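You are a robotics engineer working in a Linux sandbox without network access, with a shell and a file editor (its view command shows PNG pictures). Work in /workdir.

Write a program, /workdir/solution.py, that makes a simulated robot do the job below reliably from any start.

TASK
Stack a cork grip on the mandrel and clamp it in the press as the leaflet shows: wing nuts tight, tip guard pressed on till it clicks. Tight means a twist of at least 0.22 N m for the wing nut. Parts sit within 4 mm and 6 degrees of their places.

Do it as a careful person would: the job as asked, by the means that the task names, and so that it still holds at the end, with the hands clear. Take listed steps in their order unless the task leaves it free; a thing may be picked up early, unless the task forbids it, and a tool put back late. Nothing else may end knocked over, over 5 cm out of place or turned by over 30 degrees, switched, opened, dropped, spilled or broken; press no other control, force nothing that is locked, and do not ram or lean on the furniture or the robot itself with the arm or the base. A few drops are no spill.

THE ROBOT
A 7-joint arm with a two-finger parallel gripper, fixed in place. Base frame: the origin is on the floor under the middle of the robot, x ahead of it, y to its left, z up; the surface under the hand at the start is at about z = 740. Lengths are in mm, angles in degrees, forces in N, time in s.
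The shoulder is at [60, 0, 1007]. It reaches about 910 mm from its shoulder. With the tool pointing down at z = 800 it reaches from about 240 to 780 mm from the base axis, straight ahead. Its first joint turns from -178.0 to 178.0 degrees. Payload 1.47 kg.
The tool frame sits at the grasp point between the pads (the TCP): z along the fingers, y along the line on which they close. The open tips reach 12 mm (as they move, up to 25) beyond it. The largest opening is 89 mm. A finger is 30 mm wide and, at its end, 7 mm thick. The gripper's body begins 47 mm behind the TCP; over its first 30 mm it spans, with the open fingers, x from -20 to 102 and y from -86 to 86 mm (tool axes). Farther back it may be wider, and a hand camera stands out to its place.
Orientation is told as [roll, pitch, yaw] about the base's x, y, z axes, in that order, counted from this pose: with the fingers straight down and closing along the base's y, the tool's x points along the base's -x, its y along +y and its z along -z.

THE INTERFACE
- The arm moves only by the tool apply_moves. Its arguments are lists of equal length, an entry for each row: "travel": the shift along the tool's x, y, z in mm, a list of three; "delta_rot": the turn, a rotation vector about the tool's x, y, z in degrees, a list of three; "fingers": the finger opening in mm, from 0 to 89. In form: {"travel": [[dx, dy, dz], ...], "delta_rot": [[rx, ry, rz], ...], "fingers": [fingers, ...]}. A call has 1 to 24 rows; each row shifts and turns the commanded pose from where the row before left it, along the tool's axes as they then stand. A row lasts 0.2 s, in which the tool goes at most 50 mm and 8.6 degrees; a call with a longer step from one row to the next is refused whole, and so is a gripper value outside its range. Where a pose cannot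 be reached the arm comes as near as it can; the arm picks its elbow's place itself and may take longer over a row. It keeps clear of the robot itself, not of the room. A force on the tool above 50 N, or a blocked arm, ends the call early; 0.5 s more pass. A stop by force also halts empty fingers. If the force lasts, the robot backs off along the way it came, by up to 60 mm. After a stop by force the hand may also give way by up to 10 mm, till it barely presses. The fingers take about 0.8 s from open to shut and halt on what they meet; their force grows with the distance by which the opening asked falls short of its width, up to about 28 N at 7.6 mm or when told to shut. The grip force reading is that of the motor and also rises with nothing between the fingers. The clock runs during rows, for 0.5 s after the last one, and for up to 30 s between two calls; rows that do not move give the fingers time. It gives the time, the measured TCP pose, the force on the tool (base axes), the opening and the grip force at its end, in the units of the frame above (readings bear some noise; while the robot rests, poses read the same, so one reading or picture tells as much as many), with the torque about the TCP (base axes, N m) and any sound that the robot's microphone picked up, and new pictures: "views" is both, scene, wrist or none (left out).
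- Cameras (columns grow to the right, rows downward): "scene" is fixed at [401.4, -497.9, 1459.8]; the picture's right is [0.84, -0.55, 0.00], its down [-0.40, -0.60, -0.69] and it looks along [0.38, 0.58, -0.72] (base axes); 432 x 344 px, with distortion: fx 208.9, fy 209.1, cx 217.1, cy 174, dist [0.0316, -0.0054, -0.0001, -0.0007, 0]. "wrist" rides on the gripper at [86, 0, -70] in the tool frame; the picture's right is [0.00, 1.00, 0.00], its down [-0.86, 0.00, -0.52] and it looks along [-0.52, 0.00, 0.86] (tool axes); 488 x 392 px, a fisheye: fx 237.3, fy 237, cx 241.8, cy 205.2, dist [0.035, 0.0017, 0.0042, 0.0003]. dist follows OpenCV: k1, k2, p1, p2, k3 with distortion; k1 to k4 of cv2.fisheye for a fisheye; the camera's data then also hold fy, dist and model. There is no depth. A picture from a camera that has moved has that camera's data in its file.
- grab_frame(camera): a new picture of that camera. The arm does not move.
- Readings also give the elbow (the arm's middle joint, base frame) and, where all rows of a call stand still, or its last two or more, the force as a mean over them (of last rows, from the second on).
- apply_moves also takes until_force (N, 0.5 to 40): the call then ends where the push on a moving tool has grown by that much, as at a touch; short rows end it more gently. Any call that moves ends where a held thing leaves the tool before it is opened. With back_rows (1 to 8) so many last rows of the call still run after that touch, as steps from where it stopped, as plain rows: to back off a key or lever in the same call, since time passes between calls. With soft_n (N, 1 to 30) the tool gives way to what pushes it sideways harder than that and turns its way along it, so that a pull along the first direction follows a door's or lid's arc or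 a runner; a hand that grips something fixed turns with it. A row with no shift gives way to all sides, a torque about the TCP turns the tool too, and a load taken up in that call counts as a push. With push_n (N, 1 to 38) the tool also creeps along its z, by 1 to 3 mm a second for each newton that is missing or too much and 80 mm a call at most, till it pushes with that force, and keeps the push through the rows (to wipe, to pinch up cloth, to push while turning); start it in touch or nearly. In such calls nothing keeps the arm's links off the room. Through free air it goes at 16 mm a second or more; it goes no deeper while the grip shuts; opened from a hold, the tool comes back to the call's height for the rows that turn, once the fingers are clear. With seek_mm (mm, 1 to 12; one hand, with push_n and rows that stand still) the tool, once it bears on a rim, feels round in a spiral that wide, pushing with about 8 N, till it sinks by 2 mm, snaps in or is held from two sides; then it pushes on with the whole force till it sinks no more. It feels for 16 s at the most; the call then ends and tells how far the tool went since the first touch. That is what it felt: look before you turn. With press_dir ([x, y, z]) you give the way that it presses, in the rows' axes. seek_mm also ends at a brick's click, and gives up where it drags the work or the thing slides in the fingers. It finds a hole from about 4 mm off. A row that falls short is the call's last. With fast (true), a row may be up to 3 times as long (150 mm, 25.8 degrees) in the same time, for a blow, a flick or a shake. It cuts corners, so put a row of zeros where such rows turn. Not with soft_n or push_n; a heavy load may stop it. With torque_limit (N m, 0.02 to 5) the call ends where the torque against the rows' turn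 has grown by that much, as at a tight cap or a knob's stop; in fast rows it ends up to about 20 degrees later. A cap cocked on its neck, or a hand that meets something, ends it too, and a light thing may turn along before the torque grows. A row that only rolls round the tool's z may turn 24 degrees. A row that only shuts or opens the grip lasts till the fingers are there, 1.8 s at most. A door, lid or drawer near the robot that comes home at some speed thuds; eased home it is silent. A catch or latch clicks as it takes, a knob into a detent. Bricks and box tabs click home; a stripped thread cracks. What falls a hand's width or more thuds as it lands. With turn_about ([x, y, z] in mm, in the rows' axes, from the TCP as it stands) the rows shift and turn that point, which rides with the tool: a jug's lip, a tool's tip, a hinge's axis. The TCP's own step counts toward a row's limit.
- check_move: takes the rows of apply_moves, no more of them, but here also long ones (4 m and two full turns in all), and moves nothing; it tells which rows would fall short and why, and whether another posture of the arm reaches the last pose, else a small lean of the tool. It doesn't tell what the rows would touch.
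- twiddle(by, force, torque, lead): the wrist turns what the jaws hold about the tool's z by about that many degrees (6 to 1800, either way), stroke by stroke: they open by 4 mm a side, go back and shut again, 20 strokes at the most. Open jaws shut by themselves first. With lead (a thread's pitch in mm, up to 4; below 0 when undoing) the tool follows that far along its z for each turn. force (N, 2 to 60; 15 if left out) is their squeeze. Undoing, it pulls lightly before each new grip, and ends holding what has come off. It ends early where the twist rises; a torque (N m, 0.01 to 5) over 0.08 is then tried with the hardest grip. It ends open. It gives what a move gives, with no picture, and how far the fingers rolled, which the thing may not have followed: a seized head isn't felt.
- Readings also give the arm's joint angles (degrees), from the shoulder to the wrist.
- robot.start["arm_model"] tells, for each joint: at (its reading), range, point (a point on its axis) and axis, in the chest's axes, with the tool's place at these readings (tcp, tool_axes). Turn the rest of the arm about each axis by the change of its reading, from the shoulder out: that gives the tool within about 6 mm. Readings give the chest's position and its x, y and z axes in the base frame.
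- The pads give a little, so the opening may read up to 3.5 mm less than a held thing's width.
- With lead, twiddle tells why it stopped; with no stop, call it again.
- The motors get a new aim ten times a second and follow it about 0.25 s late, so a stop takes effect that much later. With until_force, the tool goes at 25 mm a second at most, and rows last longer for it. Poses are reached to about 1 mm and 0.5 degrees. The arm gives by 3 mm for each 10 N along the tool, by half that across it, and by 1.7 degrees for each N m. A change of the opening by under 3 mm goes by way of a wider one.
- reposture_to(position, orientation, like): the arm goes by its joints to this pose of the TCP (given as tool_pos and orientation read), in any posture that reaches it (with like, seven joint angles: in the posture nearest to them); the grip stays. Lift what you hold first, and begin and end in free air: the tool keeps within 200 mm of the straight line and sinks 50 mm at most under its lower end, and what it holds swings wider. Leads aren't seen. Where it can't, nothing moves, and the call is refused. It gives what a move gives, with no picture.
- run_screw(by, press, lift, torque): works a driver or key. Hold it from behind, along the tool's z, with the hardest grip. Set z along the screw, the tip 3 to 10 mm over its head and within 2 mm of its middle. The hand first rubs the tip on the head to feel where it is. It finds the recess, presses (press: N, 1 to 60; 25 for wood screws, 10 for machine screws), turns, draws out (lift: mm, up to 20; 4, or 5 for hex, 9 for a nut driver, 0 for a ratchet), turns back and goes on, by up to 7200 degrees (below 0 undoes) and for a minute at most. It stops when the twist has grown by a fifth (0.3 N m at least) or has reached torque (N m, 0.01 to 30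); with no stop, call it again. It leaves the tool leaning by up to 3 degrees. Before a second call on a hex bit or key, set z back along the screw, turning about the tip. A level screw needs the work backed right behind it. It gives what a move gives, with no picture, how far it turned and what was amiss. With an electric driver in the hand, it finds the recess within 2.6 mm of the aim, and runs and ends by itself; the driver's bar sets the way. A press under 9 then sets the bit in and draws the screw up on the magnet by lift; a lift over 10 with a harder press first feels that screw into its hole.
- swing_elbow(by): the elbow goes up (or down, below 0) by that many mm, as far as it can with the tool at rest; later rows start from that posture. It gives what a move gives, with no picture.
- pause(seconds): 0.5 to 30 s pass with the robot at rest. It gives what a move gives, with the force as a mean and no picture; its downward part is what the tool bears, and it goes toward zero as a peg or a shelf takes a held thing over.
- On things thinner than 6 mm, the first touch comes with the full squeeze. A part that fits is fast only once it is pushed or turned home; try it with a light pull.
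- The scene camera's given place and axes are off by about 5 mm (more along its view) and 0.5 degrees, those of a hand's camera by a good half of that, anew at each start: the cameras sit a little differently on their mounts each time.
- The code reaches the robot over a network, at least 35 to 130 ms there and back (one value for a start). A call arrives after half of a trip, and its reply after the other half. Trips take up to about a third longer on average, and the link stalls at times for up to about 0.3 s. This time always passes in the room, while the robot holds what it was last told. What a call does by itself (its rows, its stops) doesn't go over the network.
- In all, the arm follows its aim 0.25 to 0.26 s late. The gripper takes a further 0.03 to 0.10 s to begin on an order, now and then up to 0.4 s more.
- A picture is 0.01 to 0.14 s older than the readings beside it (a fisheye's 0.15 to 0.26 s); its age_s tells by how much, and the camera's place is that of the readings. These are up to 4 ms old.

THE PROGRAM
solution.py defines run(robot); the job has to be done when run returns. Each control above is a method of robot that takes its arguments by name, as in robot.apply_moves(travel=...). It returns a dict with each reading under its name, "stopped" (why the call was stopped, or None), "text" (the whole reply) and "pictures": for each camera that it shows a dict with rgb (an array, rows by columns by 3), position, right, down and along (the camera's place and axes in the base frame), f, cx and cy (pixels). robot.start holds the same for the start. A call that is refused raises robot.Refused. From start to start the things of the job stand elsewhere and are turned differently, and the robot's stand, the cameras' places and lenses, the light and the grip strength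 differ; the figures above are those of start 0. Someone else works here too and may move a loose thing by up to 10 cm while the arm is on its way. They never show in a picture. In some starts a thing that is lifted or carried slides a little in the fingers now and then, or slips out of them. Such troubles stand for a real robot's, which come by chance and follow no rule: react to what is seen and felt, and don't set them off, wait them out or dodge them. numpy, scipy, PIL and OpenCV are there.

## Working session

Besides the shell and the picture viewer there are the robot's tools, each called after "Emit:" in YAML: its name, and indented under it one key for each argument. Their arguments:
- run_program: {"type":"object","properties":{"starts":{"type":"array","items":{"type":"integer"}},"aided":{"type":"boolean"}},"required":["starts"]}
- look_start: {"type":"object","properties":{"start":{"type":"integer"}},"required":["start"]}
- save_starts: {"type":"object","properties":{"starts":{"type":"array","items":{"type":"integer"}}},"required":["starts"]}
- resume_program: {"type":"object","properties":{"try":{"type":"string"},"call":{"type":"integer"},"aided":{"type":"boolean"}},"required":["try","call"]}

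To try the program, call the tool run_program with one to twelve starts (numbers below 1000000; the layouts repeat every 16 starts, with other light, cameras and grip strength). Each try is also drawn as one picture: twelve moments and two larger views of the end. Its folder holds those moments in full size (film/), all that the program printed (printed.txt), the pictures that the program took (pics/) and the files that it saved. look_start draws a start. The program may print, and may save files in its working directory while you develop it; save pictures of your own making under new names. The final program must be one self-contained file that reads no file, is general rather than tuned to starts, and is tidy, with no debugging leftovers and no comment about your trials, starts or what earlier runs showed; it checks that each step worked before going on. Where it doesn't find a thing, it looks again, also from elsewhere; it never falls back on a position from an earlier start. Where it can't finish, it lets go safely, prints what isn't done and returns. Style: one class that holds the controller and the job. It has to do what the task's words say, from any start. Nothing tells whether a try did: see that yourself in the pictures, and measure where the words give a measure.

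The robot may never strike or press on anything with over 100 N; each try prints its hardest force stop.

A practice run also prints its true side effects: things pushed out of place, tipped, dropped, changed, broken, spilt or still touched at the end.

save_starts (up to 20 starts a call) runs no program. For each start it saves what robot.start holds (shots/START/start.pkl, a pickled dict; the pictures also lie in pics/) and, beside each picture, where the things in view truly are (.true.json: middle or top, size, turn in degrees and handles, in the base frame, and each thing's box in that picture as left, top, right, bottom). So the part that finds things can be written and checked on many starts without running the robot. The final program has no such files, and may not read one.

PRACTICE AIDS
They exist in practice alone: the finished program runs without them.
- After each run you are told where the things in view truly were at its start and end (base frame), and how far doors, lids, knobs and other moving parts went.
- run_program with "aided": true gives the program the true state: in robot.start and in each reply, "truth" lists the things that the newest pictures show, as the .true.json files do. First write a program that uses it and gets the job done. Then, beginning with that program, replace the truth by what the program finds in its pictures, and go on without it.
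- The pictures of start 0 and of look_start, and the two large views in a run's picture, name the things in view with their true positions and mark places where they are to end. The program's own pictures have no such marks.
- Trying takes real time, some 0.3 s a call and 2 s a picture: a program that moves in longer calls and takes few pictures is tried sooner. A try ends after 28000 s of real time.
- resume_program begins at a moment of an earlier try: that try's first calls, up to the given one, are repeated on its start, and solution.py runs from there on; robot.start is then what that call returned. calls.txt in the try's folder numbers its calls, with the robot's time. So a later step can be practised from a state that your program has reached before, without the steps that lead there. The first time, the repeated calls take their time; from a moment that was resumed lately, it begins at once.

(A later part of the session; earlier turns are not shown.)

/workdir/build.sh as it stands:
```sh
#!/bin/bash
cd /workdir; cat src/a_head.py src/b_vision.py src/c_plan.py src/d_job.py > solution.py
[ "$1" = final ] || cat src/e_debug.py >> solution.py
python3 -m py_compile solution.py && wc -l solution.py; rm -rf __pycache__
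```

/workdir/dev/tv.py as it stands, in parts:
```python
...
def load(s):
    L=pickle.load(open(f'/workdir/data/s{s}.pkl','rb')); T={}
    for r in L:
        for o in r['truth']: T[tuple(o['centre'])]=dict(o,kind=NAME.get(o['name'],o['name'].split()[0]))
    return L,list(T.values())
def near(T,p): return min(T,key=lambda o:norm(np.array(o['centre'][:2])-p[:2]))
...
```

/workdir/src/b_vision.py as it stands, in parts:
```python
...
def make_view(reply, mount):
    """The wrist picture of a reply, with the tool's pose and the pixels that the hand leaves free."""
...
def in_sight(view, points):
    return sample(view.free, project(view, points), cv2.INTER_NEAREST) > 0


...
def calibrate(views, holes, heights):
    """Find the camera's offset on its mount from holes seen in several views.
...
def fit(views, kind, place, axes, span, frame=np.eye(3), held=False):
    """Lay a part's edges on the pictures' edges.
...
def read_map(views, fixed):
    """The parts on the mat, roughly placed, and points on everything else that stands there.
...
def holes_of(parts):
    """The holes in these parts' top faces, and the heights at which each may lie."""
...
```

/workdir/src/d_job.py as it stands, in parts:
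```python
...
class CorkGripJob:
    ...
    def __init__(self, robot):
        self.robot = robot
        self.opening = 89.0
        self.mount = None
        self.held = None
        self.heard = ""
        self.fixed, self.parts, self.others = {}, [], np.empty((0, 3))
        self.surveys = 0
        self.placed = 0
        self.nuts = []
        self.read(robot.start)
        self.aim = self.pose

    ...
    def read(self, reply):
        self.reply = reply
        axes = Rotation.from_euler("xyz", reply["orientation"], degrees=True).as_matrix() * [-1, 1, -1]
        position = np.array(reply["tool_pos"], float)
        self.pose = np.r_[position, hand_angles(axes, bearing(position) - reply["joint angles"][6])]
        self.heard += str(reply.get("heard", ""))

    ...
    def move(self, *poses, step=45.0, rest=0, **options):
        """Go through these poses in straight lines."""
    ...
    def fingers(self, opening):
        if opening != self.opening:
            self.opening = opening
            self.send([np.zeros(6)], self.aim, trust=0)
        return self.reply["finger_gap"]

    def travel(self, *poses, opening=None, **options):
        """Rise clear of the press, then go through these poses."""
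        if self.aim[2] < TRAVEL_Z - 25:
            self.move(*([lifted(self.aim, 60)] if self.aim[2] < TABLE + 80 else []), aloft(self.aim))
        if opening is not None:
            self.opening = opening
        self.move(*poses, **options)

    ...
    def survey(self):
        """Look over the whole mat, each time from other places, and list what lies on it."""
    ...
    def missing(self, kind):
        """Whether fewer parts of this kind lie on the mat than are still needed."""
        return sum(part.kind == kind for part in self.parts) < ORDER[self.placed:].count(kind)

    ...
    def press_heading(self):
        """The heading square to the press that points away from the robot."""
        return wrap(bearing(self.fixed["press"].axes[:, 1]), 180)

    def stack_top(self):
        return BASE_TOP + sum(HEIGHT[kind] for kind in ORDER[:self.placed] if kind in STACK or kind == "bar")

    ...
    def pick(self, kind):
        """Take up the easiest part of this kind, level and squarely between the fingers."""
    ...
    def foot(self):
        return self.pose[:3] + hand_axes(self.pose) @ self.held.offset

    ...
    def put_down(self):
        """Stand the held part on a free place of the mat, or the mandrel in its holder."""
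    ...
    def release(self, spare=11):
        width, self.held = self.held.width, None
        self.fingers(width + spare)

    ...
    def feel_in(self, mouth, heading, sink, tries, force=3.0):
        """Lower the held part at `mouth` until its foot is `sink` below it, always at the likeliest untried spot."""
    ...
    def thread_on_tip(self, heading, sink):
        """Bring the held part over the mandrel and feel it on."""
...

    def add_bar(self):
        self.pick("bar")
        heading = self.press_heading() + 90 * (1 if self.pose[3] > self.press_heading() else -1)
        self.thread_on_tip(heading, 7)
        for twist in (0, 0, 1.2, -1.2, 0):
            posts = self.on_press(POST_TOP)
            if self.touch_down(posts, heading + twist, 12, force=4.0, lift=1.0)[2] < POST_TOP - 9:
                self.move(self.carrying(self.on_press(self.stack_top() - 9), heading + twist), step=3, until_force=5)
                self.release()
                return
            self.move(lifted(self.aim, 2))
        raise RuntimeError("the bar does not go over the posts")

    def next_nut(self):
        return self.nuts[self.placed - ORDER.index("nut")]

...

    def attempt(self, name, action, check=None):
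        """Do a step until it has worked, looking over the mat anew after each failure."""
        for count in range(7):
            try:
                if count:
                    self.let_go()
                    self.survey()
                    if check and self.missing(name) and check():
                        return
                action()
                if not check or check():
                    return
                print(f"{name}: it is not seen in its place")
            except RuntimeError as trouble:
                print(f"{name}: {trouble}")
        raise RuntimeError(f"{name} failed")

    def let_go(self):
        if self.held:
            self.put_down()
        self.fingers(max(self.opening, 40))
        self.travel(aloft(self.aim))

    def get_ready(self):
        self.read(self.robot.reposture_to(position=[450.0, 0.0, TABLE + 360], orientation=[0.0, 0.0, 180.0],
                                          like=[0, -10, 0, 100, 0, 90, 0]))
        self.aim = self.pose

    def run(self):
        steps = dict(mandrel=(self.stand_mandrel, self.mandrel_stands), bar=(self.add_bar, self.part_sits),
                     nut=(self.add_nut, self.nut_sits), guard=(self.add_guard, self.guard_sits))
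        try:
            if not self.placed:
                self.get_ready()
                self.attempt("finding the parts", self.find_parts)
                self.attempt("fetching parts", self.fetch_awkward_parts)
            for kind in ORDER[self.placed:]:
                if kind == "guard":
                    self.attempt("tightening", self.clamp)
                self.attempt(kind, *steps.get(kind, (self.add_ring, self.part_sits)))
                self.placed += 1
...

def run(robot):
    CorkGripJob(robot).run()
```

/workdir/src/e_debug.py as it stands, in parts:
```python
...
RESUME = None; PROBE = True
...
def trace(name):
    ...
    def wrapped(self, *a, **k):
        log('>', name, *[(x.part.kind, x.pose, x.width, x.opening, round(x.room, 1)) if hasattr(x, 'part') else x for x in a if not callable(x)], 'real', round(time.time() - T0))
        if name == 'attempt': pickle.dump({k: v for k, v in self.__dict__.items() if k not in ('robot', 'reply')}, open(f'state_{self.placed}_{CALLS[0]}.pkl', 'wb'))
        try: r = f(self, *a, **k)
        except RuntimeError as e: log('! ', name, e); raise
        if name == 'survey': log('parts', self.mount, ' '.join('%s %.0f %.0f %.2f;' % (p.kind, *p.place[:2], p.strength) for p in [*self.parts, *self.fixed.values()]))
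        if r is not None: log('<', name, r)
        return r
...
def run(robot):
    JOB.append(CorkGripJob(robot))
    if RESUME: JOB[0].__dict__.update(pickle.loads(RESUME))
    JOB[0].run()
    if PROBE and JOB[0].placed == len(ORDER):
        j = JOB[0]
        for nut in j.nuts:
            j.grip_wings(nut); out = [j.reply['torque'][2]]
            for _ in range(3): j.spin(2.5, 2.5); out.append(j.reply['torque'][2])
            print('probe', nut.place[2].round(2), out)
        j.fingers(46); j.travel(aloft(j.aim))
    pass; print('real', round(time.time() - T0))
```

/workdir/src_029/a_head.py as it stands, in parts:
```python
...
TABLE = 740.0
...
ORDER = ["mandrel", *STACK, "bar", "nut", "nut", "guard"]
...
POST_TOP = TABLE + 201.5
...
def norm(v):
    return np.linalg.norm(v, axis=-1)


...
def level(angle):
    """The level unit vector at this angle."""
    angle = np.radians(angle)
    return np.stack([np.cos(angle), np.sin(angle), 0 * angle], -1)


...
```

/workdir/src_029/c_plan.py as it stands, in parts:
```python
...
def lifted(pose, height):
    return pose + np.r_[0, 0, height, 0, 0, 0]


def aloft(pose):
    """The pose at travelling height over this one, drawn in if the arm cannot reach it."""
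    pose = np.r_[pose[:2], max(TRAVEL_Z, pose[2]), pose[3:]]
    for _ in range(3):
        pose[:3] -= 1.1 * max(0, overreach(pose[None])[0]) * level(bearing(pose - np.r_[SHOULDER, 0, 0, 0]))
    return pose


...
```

```bash
cd /workdir; python3 - <<'E'
J='src/d_job.py'
def sub(f,a,b):
    s=open(f).read(); assert s.count(a)==1,(f,a,s.count(a)); open(f,'w').write(s.replace(a,b))
def between(f,a,b,new):
    s=open(f).read(); i=s.index(a); k=s.index(b,i); open(f,'w').write(s[:i]+new+s[k:])
between(J,'    def add_bar(','    def next_nut(','''    def add_bar(self):
        self.pick("bar")
        square = self.press_heading() + 90 * (1 if self.pose[3] > self.press_heading() else -1)
        for heading in (square, square + 1, square - 1):
            self.thread_on_tip(heading, 7)
            if self.feel_in(np.r_[self.foot()[:2], POST_TOP], heading, 3, 5, force=4.0):
                for _ in range(3):
                    self.move(lifted(self.aim, self.stack_top() - 9 - self.foot()[2]), step=3, until_force=6)
                    if self.foot()[2] < self.stack_top() + 2:
                        break
                self.release()
                return
        raise RuntimeError("the bar does not go over the posts")

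''')
between(J,'    def attempt(','def run(robot):','''    def attempt(self, name, action, check=None):
        """Do a step until it has worked, looking over the mat anew after each failure."""
        for count in range(7):
            try:
                if count:
                    self.let_go()
                    self.survey()
                    if check and self.missing(name) and check():
                        return
                action()
                if not check or check():
                    return
                print(f"{name}: it is not seen in its place")
            except self.troubles as trouble:
                print(f"{name}: {trouble}")
        raise RuntimeError(f"gave up at: {name}")

    def let_go(self):
        if self.held:
            self.put_down()
        self.fingers(max(self.opening, 40))
        self.travel(aloft(self.aim))

    def get_ready(self):
        self.read(self.robot.reposture_to(position=[450.0, 0.0, TABLE + 360], orientation=[0.0, 0.0, 180.0],
                                          like=[0, -10, 0, 100, 0, 90, 0]))
        self.aim = self.pose
        self.attempt("finding the parts", self.find_parts)
        self.attempt("fetching parts", self.fetch_awkward_parts)

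    def assemble(self):
        steps = dict(mandrel=(self.stand_mandrel, self.mandrel_stands), bar=(self.add_bar, self.part_sits),
                     nut=(self.add_nut, self.nut_sits), guard=(self.add_guard, self.guard_sits))
        while self.placed < len(ORDER):
            kind = ORDER[self.placed]
            if kind == "guard":
                self.attempt("tightening", self.clamp)
                self.clamped = True
            self.attempt(kind, *steps.get(kind, (self.add_ring, self.part_sits)))
            self.placed += 1

    def withdraw(self):
        """Set down whatever is still held and take the open hand away from the work."""
        for _ in range(3):
            try:
                self.let_go()
                self.travel(np.array([450, 0, TABLE + 340, 0, 0, 0.0]), opening=89)
                return
            except self.troubles as trouble:
                print(f"withdrawing: {trouble}")

    def run(self):
        try:
            self.get_ready()
            self.assemble()
            print("Done: the grip is stacked and clamped, and the tip guard is on.")
        except self.troubles as trouble:
            left = ORDER[self.placed:-1] + ([] if self.clamped else ["tightening"]) + ["guard"]
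            print(f"Stopped ({trouble}). Not done: {', '.join(left)}.")
        self.withdraw()


''')
sub(J,'''        self.opening = 89.0
        self.mount = None''','''        self.troubles = (RuntimeError, ValueError, robot.Refused)
        self.opening = 89.0
        self.mount = None''')
sub(J,'''        self.nuts = []
        self.read''','''        self.nuts = []
        self.clamped = False
        self.read''')
D='src/e_debug.py'
sub(D,"if k not in ('robot', 'reply')}","if k not in ('robot', 'reply', 'troubles')}")
sub(D,"    if RESUME: JOB[0].__dict__.update(pickle.loads(RESUME))\n","    if RESUME: JOB[0].__dict__.update(pickle.loads(RESUME)); JOB[0].get_ready = lambda: None\n")
sub(D,"except RuntimeError as e: log","except (RuntimeError, ValueError) as e: log")
E
./build.sh
```

```text
1234 solution.py
```

Emit:
run_program:
  starts: [21,23,24,25,26,27,28,30]
  aided: true

```text
start 21: the program ran to its end; ended at 669 s after 386 calls; force stops 0; side effects: none; picture: runs/032_start21/film.png
truly, at the start (base frame, mm): steel mandrel middle [731.0, 98.0, 851.0], turned 90.0 degrees; black cork ring middle [494.0, 293.0, 746.0], turned 136.0 degrees; red cork ring middle [589.0, -390.0, 746.0], turned -65.0 degrees; plain cork ring middle [711.0, 209.0, 746.0], turned 126.0 degrees; plain cork ring middle [674.0, -176.0, 746.0], turned -110.0 degrees; long cork ring middle [638.0, 165.0, 753.0], turned 15.0 degrees; green cork ring middle [799.0, -84.0, 746.0], turned 0.0 degrees; long cork ring middle [735.0, -34.0, 753.0], turned -71.0 degrees; plain cork ring middle [499.0, 83.0, 746.0], turned -154.0 degrees; red cork ring middle [536.0, -294.0, 746.0], turned -171.0 degrees; black cork ring middle [788.0, 151.0, 746.0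], turned -66.0 degrees; press bar middle [405.0, -162.0, 747.0], turned 133.0 degrees; wing nut middle [492.0, 17.0, 750.0], turned 110.0 degrees; wing nut middle [712.0, -117.0, 750.0], turned -58.0 degrees; tip guard middle [663.0, -114.0, 749.0], turned 137.0 degrees
truly, at the end (base frame, mm): black cork ring middle [600.0, -70.0, 771.0], turned 108.0 degrees; red cork ring middle [600.0, -70.0, 898.0], turned -34.0 degrees; plain cork ring middle [600.0, -70.0, 797.0], turned 86.0 degrees; plain cork ring middle [600.0, -70.0, 885.0], turned -101.0 degrees; long cork ring middle [600.0, -70.0, 828.0], turned 3.0 degrees; green cork ring middle [600.0, -70.0, 847.0], turned 43.0 degrees; long cork ring middle [600.0, -70.0, 866.0], turned -82.0 degrees; plain cork ring middle [600.0, -70.0, 809.0], turned -167.0 degrees; red cork ring middle [600.0, -70.0, 784.0], turned -139.0 degrees; press bar middle [600.0, -70.0, 924.0], turned 89.0 degrees; wing nut middle [600.0, -130.0, 942.0], turned 2.0 degrees; wing nut middle [600.0, -10.0, 942.0], turned 43.0 degrees; tip guard middle [600.0, -70.0, 952.0], turned -173.0 degrees; cork grip leaflet middle [881.0, -390.0, 873.0], turned -87.0 degrees
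Done: the grip is stacked and clamped, and the tip guard is on.
probe 932.37 [0.28, 0.4, 0.5, 0.46]
probe 931.56 [0.74, 0.8, 0.79, 0.84]
real 1084

start 23: the program ran to its end; ended at 677 s after 381 calls; force stops 0; side effects: none; picture: runs/032_start23/film.png
truly, at the start (base frame, mm): steel mandrel middle [731.0, 248.0, 851.0], turned 90.0 degrees; black cork ring middle [510.0, 84.0, 746.0], turned 156.0 degrees; red cork ring middle [511.0, 158.0, 746.0], turned 82.0 degrees; plain cork ring middle [569.0, 374.0, 746.0], turned -27.0 degrees; plain cork ring middle [522.0, 13.0, 746.0], turned 166.0 degrees; long cork ring middle [661.0, 252.0, 753.0], turned -159.0 degrees; green cork ring middle [791.0, 163.0, 746.0], turned 94.0 degrees; long cork ring middle [529.0, 218.0, 753.0], turned -38.0 degrees; plain cork ring middle [694.0, 152.0, 746.0], turned 44.0 degrees; red cork ring middle [462.0, -30.0, 746.0], turned -103.0 degrees; black cork ring middle [723.0, -29.0, 746.0], turned 62.0 degrees; press bar middle [520.0, -181.0, 747.0], turned 89.0 degrees; wing nut middle [603.0, 287.0, 750.0], turned -139.0 degrees; wing nut middle [605.0, -70.0, 750.0], turned 157.0 degrees; tip guard middle [456.0, 127.0, 749.0], turned 141.0 degrees
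truly, at the end (base frame, mm): red cork ring middle [600.0, 80.0, 784.0], turned 72.0 degrees; plain cork ring middle [600.0, 80.0, 797.0], turned -60.0 degrees; plain cork ring middle [601.0, 80.0, 885.0], turned -165.0 degrees; long cork ring middle [600.0, 80.0, 828.0], turned -180.0 degrees; green cork ring middle [600.0, 80.0, 847.0], turned 75.0 degrees; long cork ring middle [601.0, 80.0, 866.0], turned -61.0 degrees; plain cork ring middle [600.0, 80.0, 809.0], turned 33.0 degrees; red cork ring middle [601.0, 80.0, 898.0], turned -105.0 degrees; black cork ring middle [600.0, 80.0, 771.0], turned 71.0 degrees; press bar middle [600.0, 80.0, 924.0], turned 90.0 degrees; wing nut middle [600.0, 140.0, 942.0], turned -123.0 degrees; wing nut middle [600.0, 20.0, 942.0], turned -6.0 degrees; tip guard middle [601.0, 80.0, 952.0], turned 126.0 degrees; cork grip leaflet middle [810.0, -298.0, 873.0], turned -92.0 degrees
Done: the grip is stacked and clamped, and the tip guard is on.
probe 932.41 [0.28, 0.36, 0.48, 0.43]
probe 931.55 [0.72, 0.8, 0.8, 0.78]
real 1069

start 24: the program ran to its end; ended at 541 s after 239 calls; force stops 0; side effects: none; picture: runs/032_start24/film.png
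truly, at the start (base frame, mm): steel mandrel middle [731.0, 198.0, 851.0], turned 90.0 degrees; black cork ring middle [562.0, 269.0, 746.0], turned 78.0 degrees; red cork ring middle [615.0, -367.0, 746.0], turned -162.0 degrees; plain cork ring middle [628.0, 293.0, 746.0], turned -74.0 degrees; plain cork ring middle [528.0, 59.0, 746.0], turned 166.0 degrees; long cork ring middle [512.0, -42.0, 753.0], turned -8.0 degrees; green cork ring middle [594.0, -245.0, 746.0], turned -55.0 degrees; long cork ring middle [650.0, 180.0, 753.0], turned 2.0 degrees; plain cork ring middle [764.0, 309.0, 746.0], turned -79.0 degrees; red cork ring middle [654.0, -243.0, 746.0], turned 149.0 degrees; black cork ring middle [540.0, 176.0, 746.0], turned -147.0 degrees; press bar middle [527.0, -301.0, 747.0], turned 92.0 degrees; wing nut middle [445.0, -195.0, 750.0], turned -142.0 degrees
truly, at the end (base frame, mm): steel mandrel middle [600.0, 30.0, 849.0], turned 90.0 degrees; red cork ring middle [615.0, -367.0, 746.0], turned -162.0 degrees; plain cork ring middle [600.0, 30.0, 797.0], turned -111.0 degrees; plain cork ring middle [600.0, 30.0, 809.0], turned 27.0 degrees; long cork ring middle [600.0, 31.0, 866.0], turned 12.0 degrees; green cork ring middle [600.0, 30.0, 847.0], turned -35.0 degrees; long cork ring middle [600.0, 30.0, 828.0], turned -30.0 degrees; plain cork ring middle [813.0, 336.0, 746.0], turned -87.0 degrees; black cork ring middle [540.0, 176.0, 746.0], turned -147.0 degrees; press bar middle [527.0, -301.0, 747.0], turned 92.0 degrees; wing nut middle [453.0, 120.0, 750.0], turned -147.0 degrees; wing nut middle [445.0, -195.0, 750.0], turned -142.0 degrees; tip guard middle [665.0, -331.0, 749.0], turned 94.0 degrees
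plain: the fingers closed to 0 mm at the plain part
plain: a pose was out of reach
plain: a pose was out of reach
plain: a pose was out of reach
plain: a pose was out of reach
plain: a pose was out of reach
plain: a pose was out of reach
plain: a pose was out of reach
Stopped (gave up at: plain). Not done: plain, red, black, bar, nut, nut, tightening, guard.
real 710

start 25: the program ran to its end; ended at 721 s after 410 calls; force stops 0; side effects: none; picture: runs/032_start25/film.png
truly, at the start (base frame, mm): steel mandrel middle [731.0, 148.0, 851.0], turned 90.0 degrees; black cork ring middle [474.0, 299.0, 746.0], turned 47.0 degrees; red cork ring middle [736.0, -362.0, 746.0], turned 13.0 degrees; plain cork ring middle [474.0, -134.0, 746.0], turned 176.0 degrees; plain cork ring middle [418.0, 90.0, 746.0], turned 92.0 degrees; long cork ring middle [491.0, 195.0, 753.0], turned -9.0 degrees; green cork ring middle [536.0, -188.0, 746.0], turned -138.0 degrees; long cork ring middle [749.0, 40.0, 753.0], turned -118.0 degrees; plain cork ring middle [540.0, 383.0, 746.0], turned 88.0 degrees; red cork ring middle [652.0, -362.0, 746.0], turned 119.0 degrees; black cork ring middle [806.0, -23.0, 746.0], turned 1.0 degrees; press bar middle [718.0, -139.0, 747.0], turned 66.0 degrees; wing nut middle [570.0, 171.0, 750.0], turned -53.0 degrees; wing nut middle [434.0, -444.0, 750.0], turned 137.0 degrees; tip guard middle [736.0, -25.0, 749.0], turned -42.0 degrees
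truly, at the end (base frame, mm): steel mandrel middle [600.0, -20.0, 849.0], turned 88.0 degrees; black cork ring middle [600.0, -20.0, 771.0], turned 15.0 degrees; red cork ring middle [601.0, -20.0, 898.0], turned 43.0 degrees; plain cork ring middle [601.0, -20.0, 885.0], turned -169.0 degrees; plain cork ring middle [600.0, -20.0, 797.0], turned 67.0 degrees; long cork ring middle [600.0, -20.0, 828.0], turned -32.0 degrees; green cork ring middle [600.0, -20.0, 847.0], turned -117.0 degrees; long cork ring middle [601.0, -20.0, 866.0], turned -117.0 degrees; plain cork ring middle [600.0, -20.0, 809.0], turned 42.0 degrees; red cork ring middle [600.0, -20.0, 784.0], turned 143.0 degrees; press bar middle [601.0, -20.0, 924.0], turned 90.0 degrees; wing nut middle [600.0, -80.0, 942.0], turned -9.0 degrees; wing nut middle [600.0, 40.0, 942.0], turned -125.0 degrees; tip guard middle [601.0, -20.0, 952.0], turned -42.0 degrees; cork grip leaflet middle [909.0, -355.0, 873.0], turned -90.0 degrees
plain: the fingers closed to 0 mm at the plain part
Done: the grip is stacked and clamped, and the tip guard is on.
probe 932.41 [0.26, 0.4, 0.43, 0.42]
probe 931.54 [0.73, 0.74, 0.8, 0.84]
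real 1139

start 26: the program ran to its end; ended at 708 s after 409 calls; force stops 0; side effects: none; picture: runs/032_start26/film.png
truly, at the start (base frame, mm): steel mandrel middle [731.0, 48.0, 851.0], turned 90.0 degrees; black cork ring middle [806.0, -77.0, 746.0], turned -10.0 degrees; red cork ring middle [663.0, -153.0, 746.0], turned 91.0 degrees; plain cork ring middle [804.0, 260.0, 746.0], turned 67.0 degrees; plain cork ring middle [754.0, -202.0, 746.0], turned 75.0 degrees; long cork ring middle [745.0, -32.0, 753.0], turned 55.0 degrees; green cork ring middle [400.0, -40.0, 746.0], turned 164.0 degrees; long cork ring middle [515.0, 16.0, 753.0], turned 2.0 degrees; plain cork ring middle [505.0, 116.0, 746.0], turned 156.0 degrees; red cork ring middle [471.0, -407.0, 746.0], turned 71.0 degrees; black cork ring middle [483.0, -86.0, 746.0], turned 140.0 degrees; press bar middle [431.0, -235.0, 747.0], turned -7.0 degrees; wing nut middle [591.0, 210.0, 750.0], turned -35.0 degrees; wing nut middle [578.0, -314.0, 750.0], turned 44.0 degrees; tip guard middle [504.0, -455.0, 749.0], turned -49.0 degrees
truly, at the end (base frame, mm): plain cork ring middle [601.0, -120.0, 885.0], turned 40.0 degrees; plain cork ring middle [600.0, -120.0, 809.0], turned 90.0 degrees; long cork ring middle [601.0, -120.0, 866.0], turned 79.0 degrees; green cork ring middle [601.0, -120.0, 847.0], turned 154.0 degrees; long cork ring middle [600.0, -120.0, 828.0], turned 0.0 degrees; plain cork ring middle [600.0, -120.0, 797.0], turned 130.0 degrees; red cork ring middle [600.0, -120.0, 784.0], turned 100.0 degrees; black cork ring middle [600.0, -120.0, 771.0], turned -172.0 degrees; press bar middle [600.0, -120.0, 924.0], turned -90.0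 degrees; wing nut middle [600.0, -60.0, 942.0], turned 13.0 degrees; wing nut middle [600.0, -180.0, 941.0], turned 142.0 degrees; tip guard middle [601.0, -120.0, 952.0], turned -8.0 degrees; cork grip leaflet middle [881.0, -473.0, 873.0], turned -85.0 degrees
long: the fingers closed to 0 mm at the long part
Done: the grip is stacked and clamped, and the tip guard is on.
probe 932.27 [0.21, 0.4, 0.47, 0.46]
probe 931.45 [0.75, 0.79, 0.86, 0.88]
real 1094

start 27: the program ran to its end; ended at 504 s after 231 calls; force stops 0; side effects: none; picture: runs/032_start27/film.png
truly, at the start (base frame, mm): steel mandrel middle [731.0, 98.0, 851.0], turned 90.0 degrees; black cork ring middle [404.0, 17.0, 746.0], turned -104.0 degrees; red cork ring middle [725.0, -216.0, 746.0], turned 133.0 degrees; plain cork ring middle [530.0, -169.0, 746.0], turned 124.0 degrees; plain cork ring middle [484.0, -74.0, 746.0], turned 61.0 degrees; long cork ring middle [586.0, 246.0, 753.0], turned -139.0 degrees; green cork ring middle [498.0, 32.0, 746.0], turned 11.0 degrees; long cork ring middle [635.0, 131.0, 753.0], turned 112.0 degrees; plain cork ring middle [751.0, 299.0, 746.0], turned 80.0 degrees; red cork ring middle [518.0, -490.0, 746.0], turned -31.0 degrees; black cork ring middle [798.0, 180.0, 746.0], turned 13.0 degrees; press bar middle [644.0, -406.0, 747.0], turned 86.0 degrees; wing nut middle [726.0, -59.0, 750.0], turned -128.0 degrees; wing nut middle [461.0, -392.0, 750.0], turned -81.0 degrees; tip guard middle [609.0, -245.0, 749.0], turned 99.0 degrees
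truly, at the end (base frame, mm): steel mandrel middle [600.0, -70.0, 849.0], turned 90.0 degrees; black cork ring middle [600.0, -70.0, 771.0], turned -92.0 degrees; red cork ring middle [725.0, -216.0, 746.0], turned 133.0 degrees; plain cork ring middle [600.0, -70.0, 797.0], turned 127.0 degrees; plain cork ring middle [600.0, -70.0, 809.0], turned 65.0 degrees; long cork ring middle [600.0, -70.0, 828.0], turned -177.0 degrees; green cork ring middle [600.0, -70.0, 847.0], turned 13.0 degrees; long cork ring middle [600.0, -70.0, 866.0], turned 95.0 degrees; plain cork ring middle [751.0, 299.0, 746.0], turned 80.0 degrees; red cork ring middle [600.0, -70.0, 784.0], turned 25.0 degrees; black cork ring middle [798.0, 180.0, 746.0], turned 13.0 degrees; press bar middle [644.0, -406.0, 747.0], turned 86.0 degrees; wing nut middle [726.0, -59.0, 750.0], turned -128.0 degrees; wing nut middle [461.0, -392.0, 750.0], turned -81.0 degrees; tip guard middle [609.0, -245.0, 749.0], turned 99.0 degrees
long: the fingers closed to 0 mm at the long part
plain: a pose was out of reach
plain: a pose was out of reach
plain: a pose was out of reach
plain: a pose was out of reach
plain: a pose was out of reach
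plain: a pose was out of reach
plain: a pose was out of reach
Stopped (gave up at: plain). Not done: plain, red, black, bar, nut, nut, tightening, guard.
real 693

start 28: the program ran to its end; ended at 710 s after 404 calls; force stops 0; side effects: none; picture: runs/032_start28/film.png
truly, at the start (base frame, mm): steel mandrel middle [781.0, 148.0, 851.0], turned 90.0 degrees; black cork ring middle [724.0, 268.0, 746.0], turned -137.0 degrees; red cork ring middle [782.0, -250.0, 746.0], turned -70.0 degrees; plain cork ring middle [547.0, -11.0, 746.0], turned -167.0 degrees; plain cork ring middle [731.0, -165.0, 746.0], turned -46.0 degrees; long cork ring middle [873.0, 235.0, 753.0], turned -176.0 degrees; green cork ring middle [610.0, -220.0, 746.0], turned -85.0 degrees; long cork ring middle [653.0, 184.0, 753.0], turned -129.0 degrees; plain cork ring middle [452.0, 20.0, 746.0], turned 45.0 degrees; red cork ring middle [703.0, -307.0, 746.0], turned 113.0 degrees; black cork ring middle [674.0, 369.0, 746.0], turned -107.0 degrees; press bar middle [809.0, -86.0, 747.0], turned -91.0 degrees; wing nut middle [544.0, -279.0, 750.0], turned -157.0 degrees; tip guard middle [643.0, -365.0, 749.0], turned -135.0 degrees
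truly, at the end (base frame, mm): black cork ring middle [650.0, -20.0, 771.0], turned -169.0 degrees; red cork ring middle [650.0, -20.0, 898.0], turned -49.0 degrees; plain cork ring middle [650.0, -20.0, 885.0], turned -135.0 degrees; plain cork ring middle [650.0, -20.0, 809.0], turned -16.0 degrees; long cork ring middle [650.0, -20.0, 866.0], turned 153.0 degrees; green cork ring middle [650.0, -20.0, 847.0], turned -74.0 degrees; long cork ring middle [650.0, -20.0, 828.0], turned -93.0 degrees; plain cork ring middle [650.0, -20.0, 797.0], turned 58.0 degrees; red cork ring middle [650.0, -20.0, 784.0], turned 126.0 degrees; press bar middle [650.0, -21.0, 924.0], turned 90.0 degrees; wing nut middle [650.0, 40.0, 942.0], turned -137.0 degrees; wing nut middle [650.0, -80.0, 941.0], turned -21.0 degrees; cork grip leaflet middle [961.0, -304.0, 873.0], turned -89.0 degrees
Done: the grip is stacked and clamped, and the tip guard is on.
probe 932.36 [0.24, 0.41, 0.41, 0.43]
probe 931.46 [0.71, 0.75, 0.79, 0.78]
real 1179

start 30: the program ran to its end; ended at 699 s after 407 calls; force stops 0; side effects: none; picture: runs/032_start30/film.png
truly, at the start (base frame, mm): steel mandrel middle [731.0, -2.0, 851.0], turned 90.0 degrees; black cork ring middle [592.0, 73.0, 746.0], turned 132.0 degrees; red cork ring middle [426.0, -159.0, 746.0], turned 178.0 degrees; plain cork ring middle [882.0, 170.0, 746.0], turned -77.0 degrees; plain cork ring middle [362.0, -363.0, 746.0], turned -39.0 degrees; long cork ring middle [650.0, 183.0, 753.0], turned 178.0 degrees; green cork ring middle [476.0, -79.0, 746.0], turned -136.0 degrees; long cork ring middle [529.0, -219.0, 753.0], turned 85.0 degrees; plain cork ring middle [357.0, 29.0, 746.0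], turned 98.0 degrees; red cork ring middle [673.0, -367.0, 746.0], turned 118.0 degrees; black cork ring middle [833.0, 33.0, 746.0], turned -175.0 degrees; press bar middle [818.0, -176.0, 747.0], turned 2.0 degrees; wing nut middle [360.0, -70.0, 750.0], turned 98.0 degrees; wing nut middle [650.0, -286.0, 750.0], turned -172.0 degrees; tip guard middle [377.0, -457.0, 749.0], turned 108.0 degrees
truly, at the end (base frame, mm): black cork ring middle [600.0, -170.0, 771.0], turned 137.0 degrees; red cork ring middle [600.0, -170.0, 784.0], turned 177.0 degrees; plain cork ring middle [600.0, -170.0, 885.0], turned -87.0 degrees; plain cork ring middle [600.0, -170.0, 809.0], turned 16.0 degrees; long cork ring middle [600.0, -170.0, 828.0], turned 170.0 degrees; green cork ring middle [600.0, -170.0, 847.0], turned -139.0 degrees; long cork ring middle [600.0, -170.0, 866.0], turned -127.0 degrees; plain cork ring middle [600.0, -170.0, 797.0], turned 97.0 degrees; red cork ring middle [601.0, -170.0, 898.0], turned 143.0 degrees; press bar middle [601.0, -170.0, 925.0], turned 90.0 degrees; wing nut middle [600.0, -230.0, 941.0], turned -42.0 degrees; wing nut middle [600.0, -110.0, 943.0], turned -53.0 degrees; tip guard middle [600.0, -170.0, 952.0], turned 159.0 degrees; cork grip leaflet middle [848.0, -515.0, 873.0], turned -81.0 degrees
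Done: the grip is stacked and clamped, and the tip guard is on.
probe 932.66 [0.19, 0.38, 0.38, 0.31]
probe 931.48 [0.79, 0.77, 0.82, 0.89]
real 1118
```

```bash
cd /workdir; for s in 24 27; do echo == $s; grep -m2 -B9 "^.\{8\}! .*out of reach" runs/032_start$s/log.txt | cut -c1-260 | grep -v listcomp; done; grep -h "" runs/032_start27/calls.txt | tail -3
```

```text
== 24
  324.3       release 1 [600.9  30.  938.6   0.1  -0.1  -0. ] err [-0.1 -0.4 -0.1  0.   0.1 -0. ] F [-0.1, -0.1, 0.8] Tz 0.01 gap 42.8   
  324.3 > part_sits real 469
  326.0       looks_at 6 [ 647.1   30.2 1022.2    0.1   -0.1   -0. ] err [ 0.8 -0.4  2.2  0.1 -0.1 -0. ] F [-0.2, -0.1, -0.3] Tz 0.01 gap 42.8   
  326.0   fit <genexpr> top [600.8  31.1 880.5] d [0.8 0.6 1.2] [0. 0. 0.] s 0.77 true None
  326.0   fit <genexpr> top [600.5  31.  855.7] d [0.5 0.5 1.8] [0. 0. 0.] s 0.51 true None
  326.0 < part_sits True
  326.0 > attempt plain real 472
  326.0 > take ('plain', array([810. , 335.6, 770.3,  22.5,  33. ,   0. ]), 31.5, 45.5, np.float64(4.2)) real 472
  328.5       take 8 [ 789.5  307.4 1010.2   20.8   30.5   -0.2] err [-12.5 -24.6   0.2  -1.7  -2.5  -0.2] F [-0.5, -0.3, -0.4] Tz -0.02 gap 44.9    row 8 (row 8: joint 1 at its end (1 is at the shoulder); sho
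  328.5 !  take a pose was out of reach
--
  341.9       survey 10 [ 710.4 -114.4 1029.9   -9.2   26.     0.3] err [-0.7 -1.8 -0.1 -0.2  0.   0.3] F [-0.3, 0.8, 0.4] Tz 0.0 gap 89.0   
  344.5       survey 10 [ 650.2  224.3 1031.8   19.1   24.    -0.2] err [-2.2 -0.3  1.8  0.1 -0.  -0.2] F [0.0, -0.2, -0.5] Tz -0.01 gap 89.0   
  346.9       survey 9 [ 376.3  206.6 1028.9   29.2   15.     0.3] err [ 0.2 -1.9 -1.1  0.2 -0.   0.3] F [0.7, 0.1, -1.0] Tz -0.04 gap 89.0   
  349.9       survey 12 [ 559.5  105.5 1000.5   99.7    9.9    0.1] err [-0.5  2.5  0.5 -0.3 -0.1  0.1] F [-1.1, 0.3, -0.2] Tz 0.02 gap 89.0   
  353.7       survey 16 [600.  -27.  999.9   0.2  -0.1  -0.1] err [ 0.   0.  -0.1  0.2 -0.1 -0.1] F [-0.8, -0.2, -0.8] Tz 0.01 gap 89.0   
  357.5       survey 16 [ 560.3 -156.7  999.8 -100.    10.     0.3] err [ 0.3  0.3 -0.2  0.  -0.   0.3] F [0.3, -0.1, -0.2] Tz 0.0 gap 89.0   
  357.5 parts [ 1.5  3.6 -3.4  0.1  0.2 -0.2] bar 528 -300 0.96; red 616 -366 1.04; plain 813 337 0.87; black 540 176 0.78; guard 665 -331 0.97; nut 453 121 0.85; nut 445 -194 0.78; press 600 31 0.75; holder 730 201 0.74;
  357.5 > take ('plain', array([809.9, 335.7, 770.3,  22.5,  33. ,   0. ]), 31.5, 45.5, np.float64(4.2)) real 506
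  364.0       take 17 [ 791.6  312.1 1009.3   17.2   32.1    0.2] err [-10.4 -20.1  -0.7  -5.3  -0.9   0.2] F [-0.1, 0.0, 0.5] Tz 0.01 gap 45.0    row 17 (row 17: joint 1 at its end (1 is at the shoulder); s
  364.0 !  take a pose was out of reach
== 27
  295.5       release 1 [600.  -69.2 938.5   0.2  -0.1   0. ] err [-0.1  0.1 -0.1  0.1  0.1  0. ] F [0.3, 0.0, 0.2] Tz 0.01 gap 42.7   
  295.5 > part_sits real 454
  297.2       looks_at 6 [ 643.8  -70.6 1019.5    0.2   -0.2    0. ] err [-2.3 -1.  -0.5  0.2 -0.2  0. ] F [0.3, 0.1, -0.4] Tz 0.0 gap 42.7   
  297.2   fit <genexpr> top [600.7 -70.2 881. ] d [ 0.8 -0.6  1.7] [0. 0. 0.] s 0.76 true None
  297.2   fit <genexpr> top [600.7 -70.3 855.3] d [ 0.8 -0.7  1.4] [0. 0. 0.] s 0.50 true None
  297.2 < part_sits True
  297.2 > attempt plain real 457
  297.2 > take ('plain', array([751.7, 300. , 768.7,  21.8,  12. ,   0. ]), 31.5, 45.5, np.float64(6.2)) real 457
  299.7       take 9 [ 717.6  269.8 1010.6   20.6   11.4    0.1] err [ -3.2 -16.8   0.6  -1.2  -0.6   0.1] F [-1.0, 0.3, -0.8] Tz 0.0 gap 45.6    row 9 (row 9: joint 1 at its end (1 is at the shoulder); sho
  299.7 !  take a pose was out of reach
--
  311.3       survey 10 [ 722.7   -0.7 1030.3    0.2   26.2   -0.3] err [ 2.7 -0.7  0.3  0.2  0.2 -0.3] F [-0.5, 0.7, 0.0] Tz -0.01 gap 88.9   
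  313.9       survey 10 [ 605.6  323.2 1034.2   28.    23.9    0.4] err [-3.6 -0.7  4.2 -0.  -0.1  0.4] F [-0.1, -0.5, 0.1] Tz 0.05 gap 88.9   
  316.3       survey 9 [ 341.1  261.6 1028.5   38.    15.1    0. ] err [ 2.3 -3.1 -1.5  0.   0.1  0. ] F [-0.5, 0.1, 0.2] Tz 0.02 gap 88.9   
  319.0       survey 11 [557.  131.  998.8  99.9  10.1  -0.1] err [-3.   1.  -1.2 -0.1  0.1 -0.1] F [0.7, 0.4, -0.6] Tz 0.04 gap 88.9   
  322.8       survey 16 [ 600.6    2.  1000.5   -0.    -0.2   -0.2] err [ 0.6  2.   0.5 -0.  -0.2 -0.2] F [0.8, -0.1, 1.2] Tz -0.02 gap 88.9   
  326.6       survey 16 [ 559.9 -130.6 1000.8 -100.1   10.2    0. ] err [-0.1 -0.6  0.8 -0.1  0.2  0. ] F [-0.4, -0.4, 0.0] Tz -0.01 gap 88.9   
  326.6 parts [ 2.   2.4 -8.8 -0.4  0.  -0.2] bar 644 -405 0.93; red 726 -216 1.01; plain 751 300 0.80; black 798 181 0.79; nut 605 -241 0.51; nut 726 -59 0.74; nut 462 -391 0.79; press 600 -70 0.73; holder 730 100 0.67;
  326.6 > take ('plain', array([751.7, 299.8, 768.7,  21.7,  12. ,   0. ]), 31.5, 45.5, np.float64(6.2)) real 495
  333.2       take 17 [ 717.2  275.7 1011.3   18.8   12.3    0. ] err [ -3.7 -10.7   1.3  -2.9   0.3   0. ] F [-0.1, -0.7, 1.2] Tz -0.02 gap 45.2    row 17 (row 17: joint 1 at its end (1 is at the shoulder); s
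  333.2 !  take a pose was out of reach
229 500.6 s apply_moves
230 501.3 s apply_moves
231 503.7 s apply_moves
```

```bash
cd /workdir; cat > /tmp/t.py <<'E'
import pickle,glob,sys,numpy as np
np.set_printoptions(precision=0,suppress=True,linewidth=200)
for run in sys.argv[1:]:
    print(run); last=-1
    for f in sorted(glob.glob(f'runs/{run}/fit*.pkl')):
        F=pickle.load(open(f,'rb')); r=F['reply']
        if r['t']==last or F['who'] not in('take','tip'): continue
        last=r['t']
        print(' ',r['t'],F['who'],np.array(r['tool_pos']),np.array(r['joint angles']),np.array(r['elbow']))
E
python3 /tmp/t.py 032_start27 032_start24; cat > /tmp/t2.py <<'E'
import pickle,glob,sys,numpy as np
np.set_printoptions(precision=0,suppress=True,linewidth=200)
for run in sorted(glob.glob('runs/03[12]_*')+glob.glob('runs/029_*')):
    J=np.array([pickle.load(open(f,'rb'))['reply']['joint angles'] for f in sorted(glob.glob(f'{run}/fit*.pkl'))])
    print(run,J.min(0),J.max(0))
E
python3 /tmp/t2.py
```

```text
032_start27
  94.7 tip [ 580.  -69. 1020.] [108. -40. -91.  94. -40.  86.  19.] [ 170. -165. 1234.]
  98.2 take [404.  19. 838.] [ 79. -42. -76. 149. -51.  57.  39.] [  74. -193. 1234.]
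  107.3 tip [ 580.  -70. 1019.] [107. -37. -93.  95. -37.  84.  18.] [ 166. -156. 1235.]
  121.0 take [ 520. -490.  836.] [ 103.  -63. -122.   64.  -50.   76.   18.] [ 164. -257. 1116.]
  131.4 tip [ 578.  -69. 1020.] [107. -35. -94.  96. -35.  83.  16.] [ 160. -146. 1248.]
  143.9 take [ 532. -164.  838.] [  98.  -39. -109.  117.  -45.   57.   29.] [ 134. -192. 1223.]
  154.3 tip [ 580.  -69. 1020.] [108. -32. -97.  96. -32.  81.  15.] [ 160. -139. 1249.]
  169.2 take [484. -68. 839.] [ 91. -25. -99. 134. -34.  48.  34.] [ 115. -132. 1270.]
  178.1 tip [ 578.  -70. 1018.] [ 108.  -27. -101.   97.  -27.   79.   12.] [ 156. -119. 1262.]
  191.2 take [586. 247. 840.] [ 158.  -48. -118.   96.  -47.   65.   30.] [ 297.  -49. 1184.]
  200.9 tip [ 579.  -70. 1023.] [108. -29. -99.  96. -29.  80.  13.] [ 154. -129. 1260.]
  213.7 take [501.  34. 835.] [ 111.  -24. -105.  131.  -33.   47.   25.] [ 157. -108. 1270.]
  222.2 tip [ 581.  -71. 1020.] [ 110.  -27. -103.   96.  -26.   79.   11.] [ 154. -119. 1263.]
  237.0 take [635. 132. 843.] [ 147.  -49. -119.   94.  -46.   66.   28.] [ 284.  -90. 1180.]
  279.4 take [587. 111. 839.] [130. -63. -97. 106. -66.  76.  40.] [ 272. -169. 1132.]
  288.6 tip [ 581.  -69. 1021.] [110. -54. -80.  92. -54.  96.  28.] [ 188. -203. 1183.]
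032_start24
  45.0 take [861.  39. 840.] [ 7. 63. -8. 51.  9. 42. -3.] [ 345.   26. 1096.]
  93.5 tip [ 579.   31. 1020.] [ 29.   9. -28.  98.   4.  74.   0.] [ 151.   23. 1291.]
  98.9 take [561. 270. 834.] [ 40.  28. -14. 103.   8.  50.  -3.] [ 208.  113. 1244.]
  110.1 tip [ 580.   30. 1021.] [ 27.   9. -25.  98.   4.  74.   0.] [ 153.   21. 1288.]
  124.6 take [ 655. -242.  836.] [ -1.  46. -31.  79.  24.  62. -15.] [ 299.  -29. 1178.]
  134.3 tip [ 581.   32. 1019.] [ 26.   9. -25.  98.   4.  73.   0.] [ 153.   21. 1288.]
  151.5 take [628. 296. 837.] [ 36.  41. -12.  81.   9.  59.  -2.] [ 253.  129. 1194.]
  163.5 tip [ 579.   29. 1020.] [ 24.   9. -23.  98.   4.  74.   0.] [ 152.   20. 1291.]
  182.1 take [766. 310. 839.] [ 29.  60. -11.  52.  11.  52.  -3.] [ 308.  131. 1111.]
  231.0 take [528.  59. 837.] [ 128.  -22. -118.  126.  -28.   47. -129.] [ 179.  -80. 1272.]
  244.9 tip [ 579.   30. 1018.] [ 133.  -14. -124.   98.  -12.   74.   12.] [ 157.  -42. 1285.]
  258.7 take [650. 184. 838.] [ 163.  -46. -133.   86.  -36.   63.   22.] [ 298.  -30. 1181.]
  268.6 tip [ 580.   31. 1022.] [ 130.  -15. -120.   97.  -14.   76.   13.] [ 162.  -48. 1283.]
  281.6 take [ 595. -243.  837.] [ 122.  -38. -139.   96.  -29.   57.   16.] [ 202. -161. 1214.]
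  291.2 tip [ 580.   30. 1018.] [ 129.  -15. -119.   98.  -14.   75.   13.] [ 161.  -52. 1284.]
  307.2 take [511. -40. 837.] [ 120.  -14. -125.  130.  -17.   44.   32.] [ 148.  -65. 1284.]
  317.1 tip [ 579.   29. 1023.] [ 126.  -17. -115.   97.  -16.   76.   14.] [ 160.  -54. 1282.]
runs/029_start13 [ -16.   -1.  -60.   47.    4.   26. -113.] [ 58.  69. -12. 129.  49.  87.   5.]
runs/029_start15 [-31.  -8. -31.  44.  -9.  16. -97.] [ 21.  64.  21. 133.  30.  92.  77.]
runs/029_start4 [-13. -16. -42.  48. -16.  27. -82.] [ 42.  66.   2. 136.  30.  82.  88.]
runs/029_start6 [-25.  -9. -31.  51.  -4.  38. -19.] [ 32.  59.  10. 149.  19.  82.  93.]
runs/031_start16 [-14. -21. -55.  46. -26.  38. -94.] [ 52.  61.   1. 153.  42.  82.  44.]
runs/031_start17 [  -7.  -26. -136.   46.  -26.   28. -127.] [143.  66.  -2. 146.  32.  96.  82.]
runs/031_start18 [ -20.  -15.  -32.   54.  -10.   20. -108.] [ 39.  58.   8. 155.  50.  82.  97.]
runs/031_start19 [ -13.  -75. -114.   43.  -75.   26. -105.] [144.  68.  -5. 143.  24.  96. 110.]
runs/032_start21 [-15.  -5. -43.  52.  -6.  39. -21.] [ 30.  60.   4. 146.  28.  83.  80.]
runs/032_start23 [  2.  -0. -31.  54.  -2.  39. -51.] [ 35.  58.   6. 141.  13.  92.  97.]
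runs/032_start24 [  -1.  -46. -139.   51.  -36.   39. -129.] [163.  63.  -8. 130.  24.  85.  32.]
runs/032_start25 [ -23.   -8.  -60.   52.   -8.   38. -119.] [ 59.  64.   6. 148.  41.  82.   8.]
runs/032_start26 [ -18.  -67. -135.   49.  -45.   39.  -95.] [155.  68.  -7. 153.  46.  99.  57.]
runs/032_start27 [  79.  -63. -122.   64.  -66.   47.   11.] [158. -24. -76. 149. -26.  99.  40.]
runs/032_start28 [ -32.   -8.  -19.   44.  -14.   20. -109.] [ 34.  67.  15. 143.  22.  92.  91.]
runs/032_start30 [ -10.  -42. -128.   46.  -38.   22. -122.] [121.  67.  -8. 161.  54.  89. 107.]
```

```bash
cd /workdir; cat > /tmp/t.py <<'E'
exec(open('dev/tv.py').read())
R=[]
for s in range(16):
    L,T=load(s)
    V=[make_view(r,np.zeros(6)) for r in L if 'wrist' in r['pictures']][:9]
    holes,h=holes_of(read_map(V,{})[0]); mount,_=calibrate(V,holes,h)
    parts,_=read_map(V,{})
    for p in parts:
        if p.kind in('nut','guard'):
            vs=[v for v in V if in_sight(v,p.place+18*level(np.arange(0,360,60))).all()]
            vs=sorted(vs,key=lambda v:norm((v.eye-p.place)[:2]))[:3]
            a=fit(vs,'nut',p.place,p.axes,[7,7,0,0,0,20]); b=fit(vs,'guard',p.place,p.axes,[7,7,0,0,0,0])
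            t=near(T,p.place); print(s,p.kind,t['kind'],'nut %.2f guard %.2f'%(a[2],b[2]),end=' | ')
    print()
E
timeout 560 python3 /tmp/t.py
```

```text
0 nut nut nut 0.84 guard 0.80 | 0 guard guard nut 0.63 guard 1.03 | 0 nut nut nut 0.82 guard 0.84 | 
1 guard guard nut 0.53 guard 0.99 | 1 nut nut nut 0.81 guard 0.83 | 1 nut nut nut 0.84 guard 0.80 | 
2 guard guard nut 0.61 guard 0.93 | 2 nut nut nut 0.76 guard 0.73 | 2 nut nut nut 0.68 guard 0.76 | 
3 guard guard nut 0.50 guard 0.92 | 3 nut nut nut 0.77 guard 0.82 | 3 nut nut nut 0.77 guard 0.78 | 
4 guard guard nut 0.57 guard 1.05 | 4 nut nut nut 0.84 guard 0.85 | 4 nut nut nut 0.82 guard 0.80 | 
5 guard guard nut 0.52 guard 0.93 | 5 nut nut nut 0.73 guard 0.75 | 5 nut nut nut 0.71 guard 0.72 | 
6 guard guard nut 0.53 guard 1.02 | 6 nut nut nut 0.83 guard 0.79 | 6 nut nut nut 0.79 guard 0.83 | 
7 guard guard nut 0.57 guard 1.04 | 7 nut nut nut 0.80 guard 0.82 | 7 nut nut nut 0.85 guard 0.88 | 
8 nut nut nut 0.79 guard 0.76 | 8 nut nut nut 0.77 guard 0.84 | 8 guard guard nut 0.59 guard 0.97 | 
9 nut nut nut 0.94 guard 0.82 | 9 guard guard nut 0.61 guard 1.06 | 9 nut nut nut 0.95 guard 0.89 | 
10 guard guard nut 0.65 guard 1.00 | 10 nut nut nut 0.79 guard 0.81 | 10 nut nut nut 0.77 guard 0.78 | 
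11 nut nut nut 0.87 guard 0.90 | 11 guard guard nut 0.59 guard 1.08 | 11 nut nut nut 0.87 guard 0.83 | 
12 guard guard nut 0.66 guard 1.07 | 12 nut nut nut 0.94 guard 0.93 | 12 nut nut nut 0.91 guard 0.86 | 
13 nut nut nut 0.89 guard 0.87 | 13 guard guard nut 0.73 guard 1.07 | 13 nut nut nut 0.84 guard 0.82 | 
14 guard guard nut 0.75 guard 1.00 | 14 nut nut nut 0.79 guard 0.78 | 14 nut nut nut 0.84 guard 0.80 | 
15 guard guard nut 0.54 guard 1.05 | 15 nut nut nut 0.85 guard 0.85 | 15 nut nut nut 0.86 guard 0.83 | 
```

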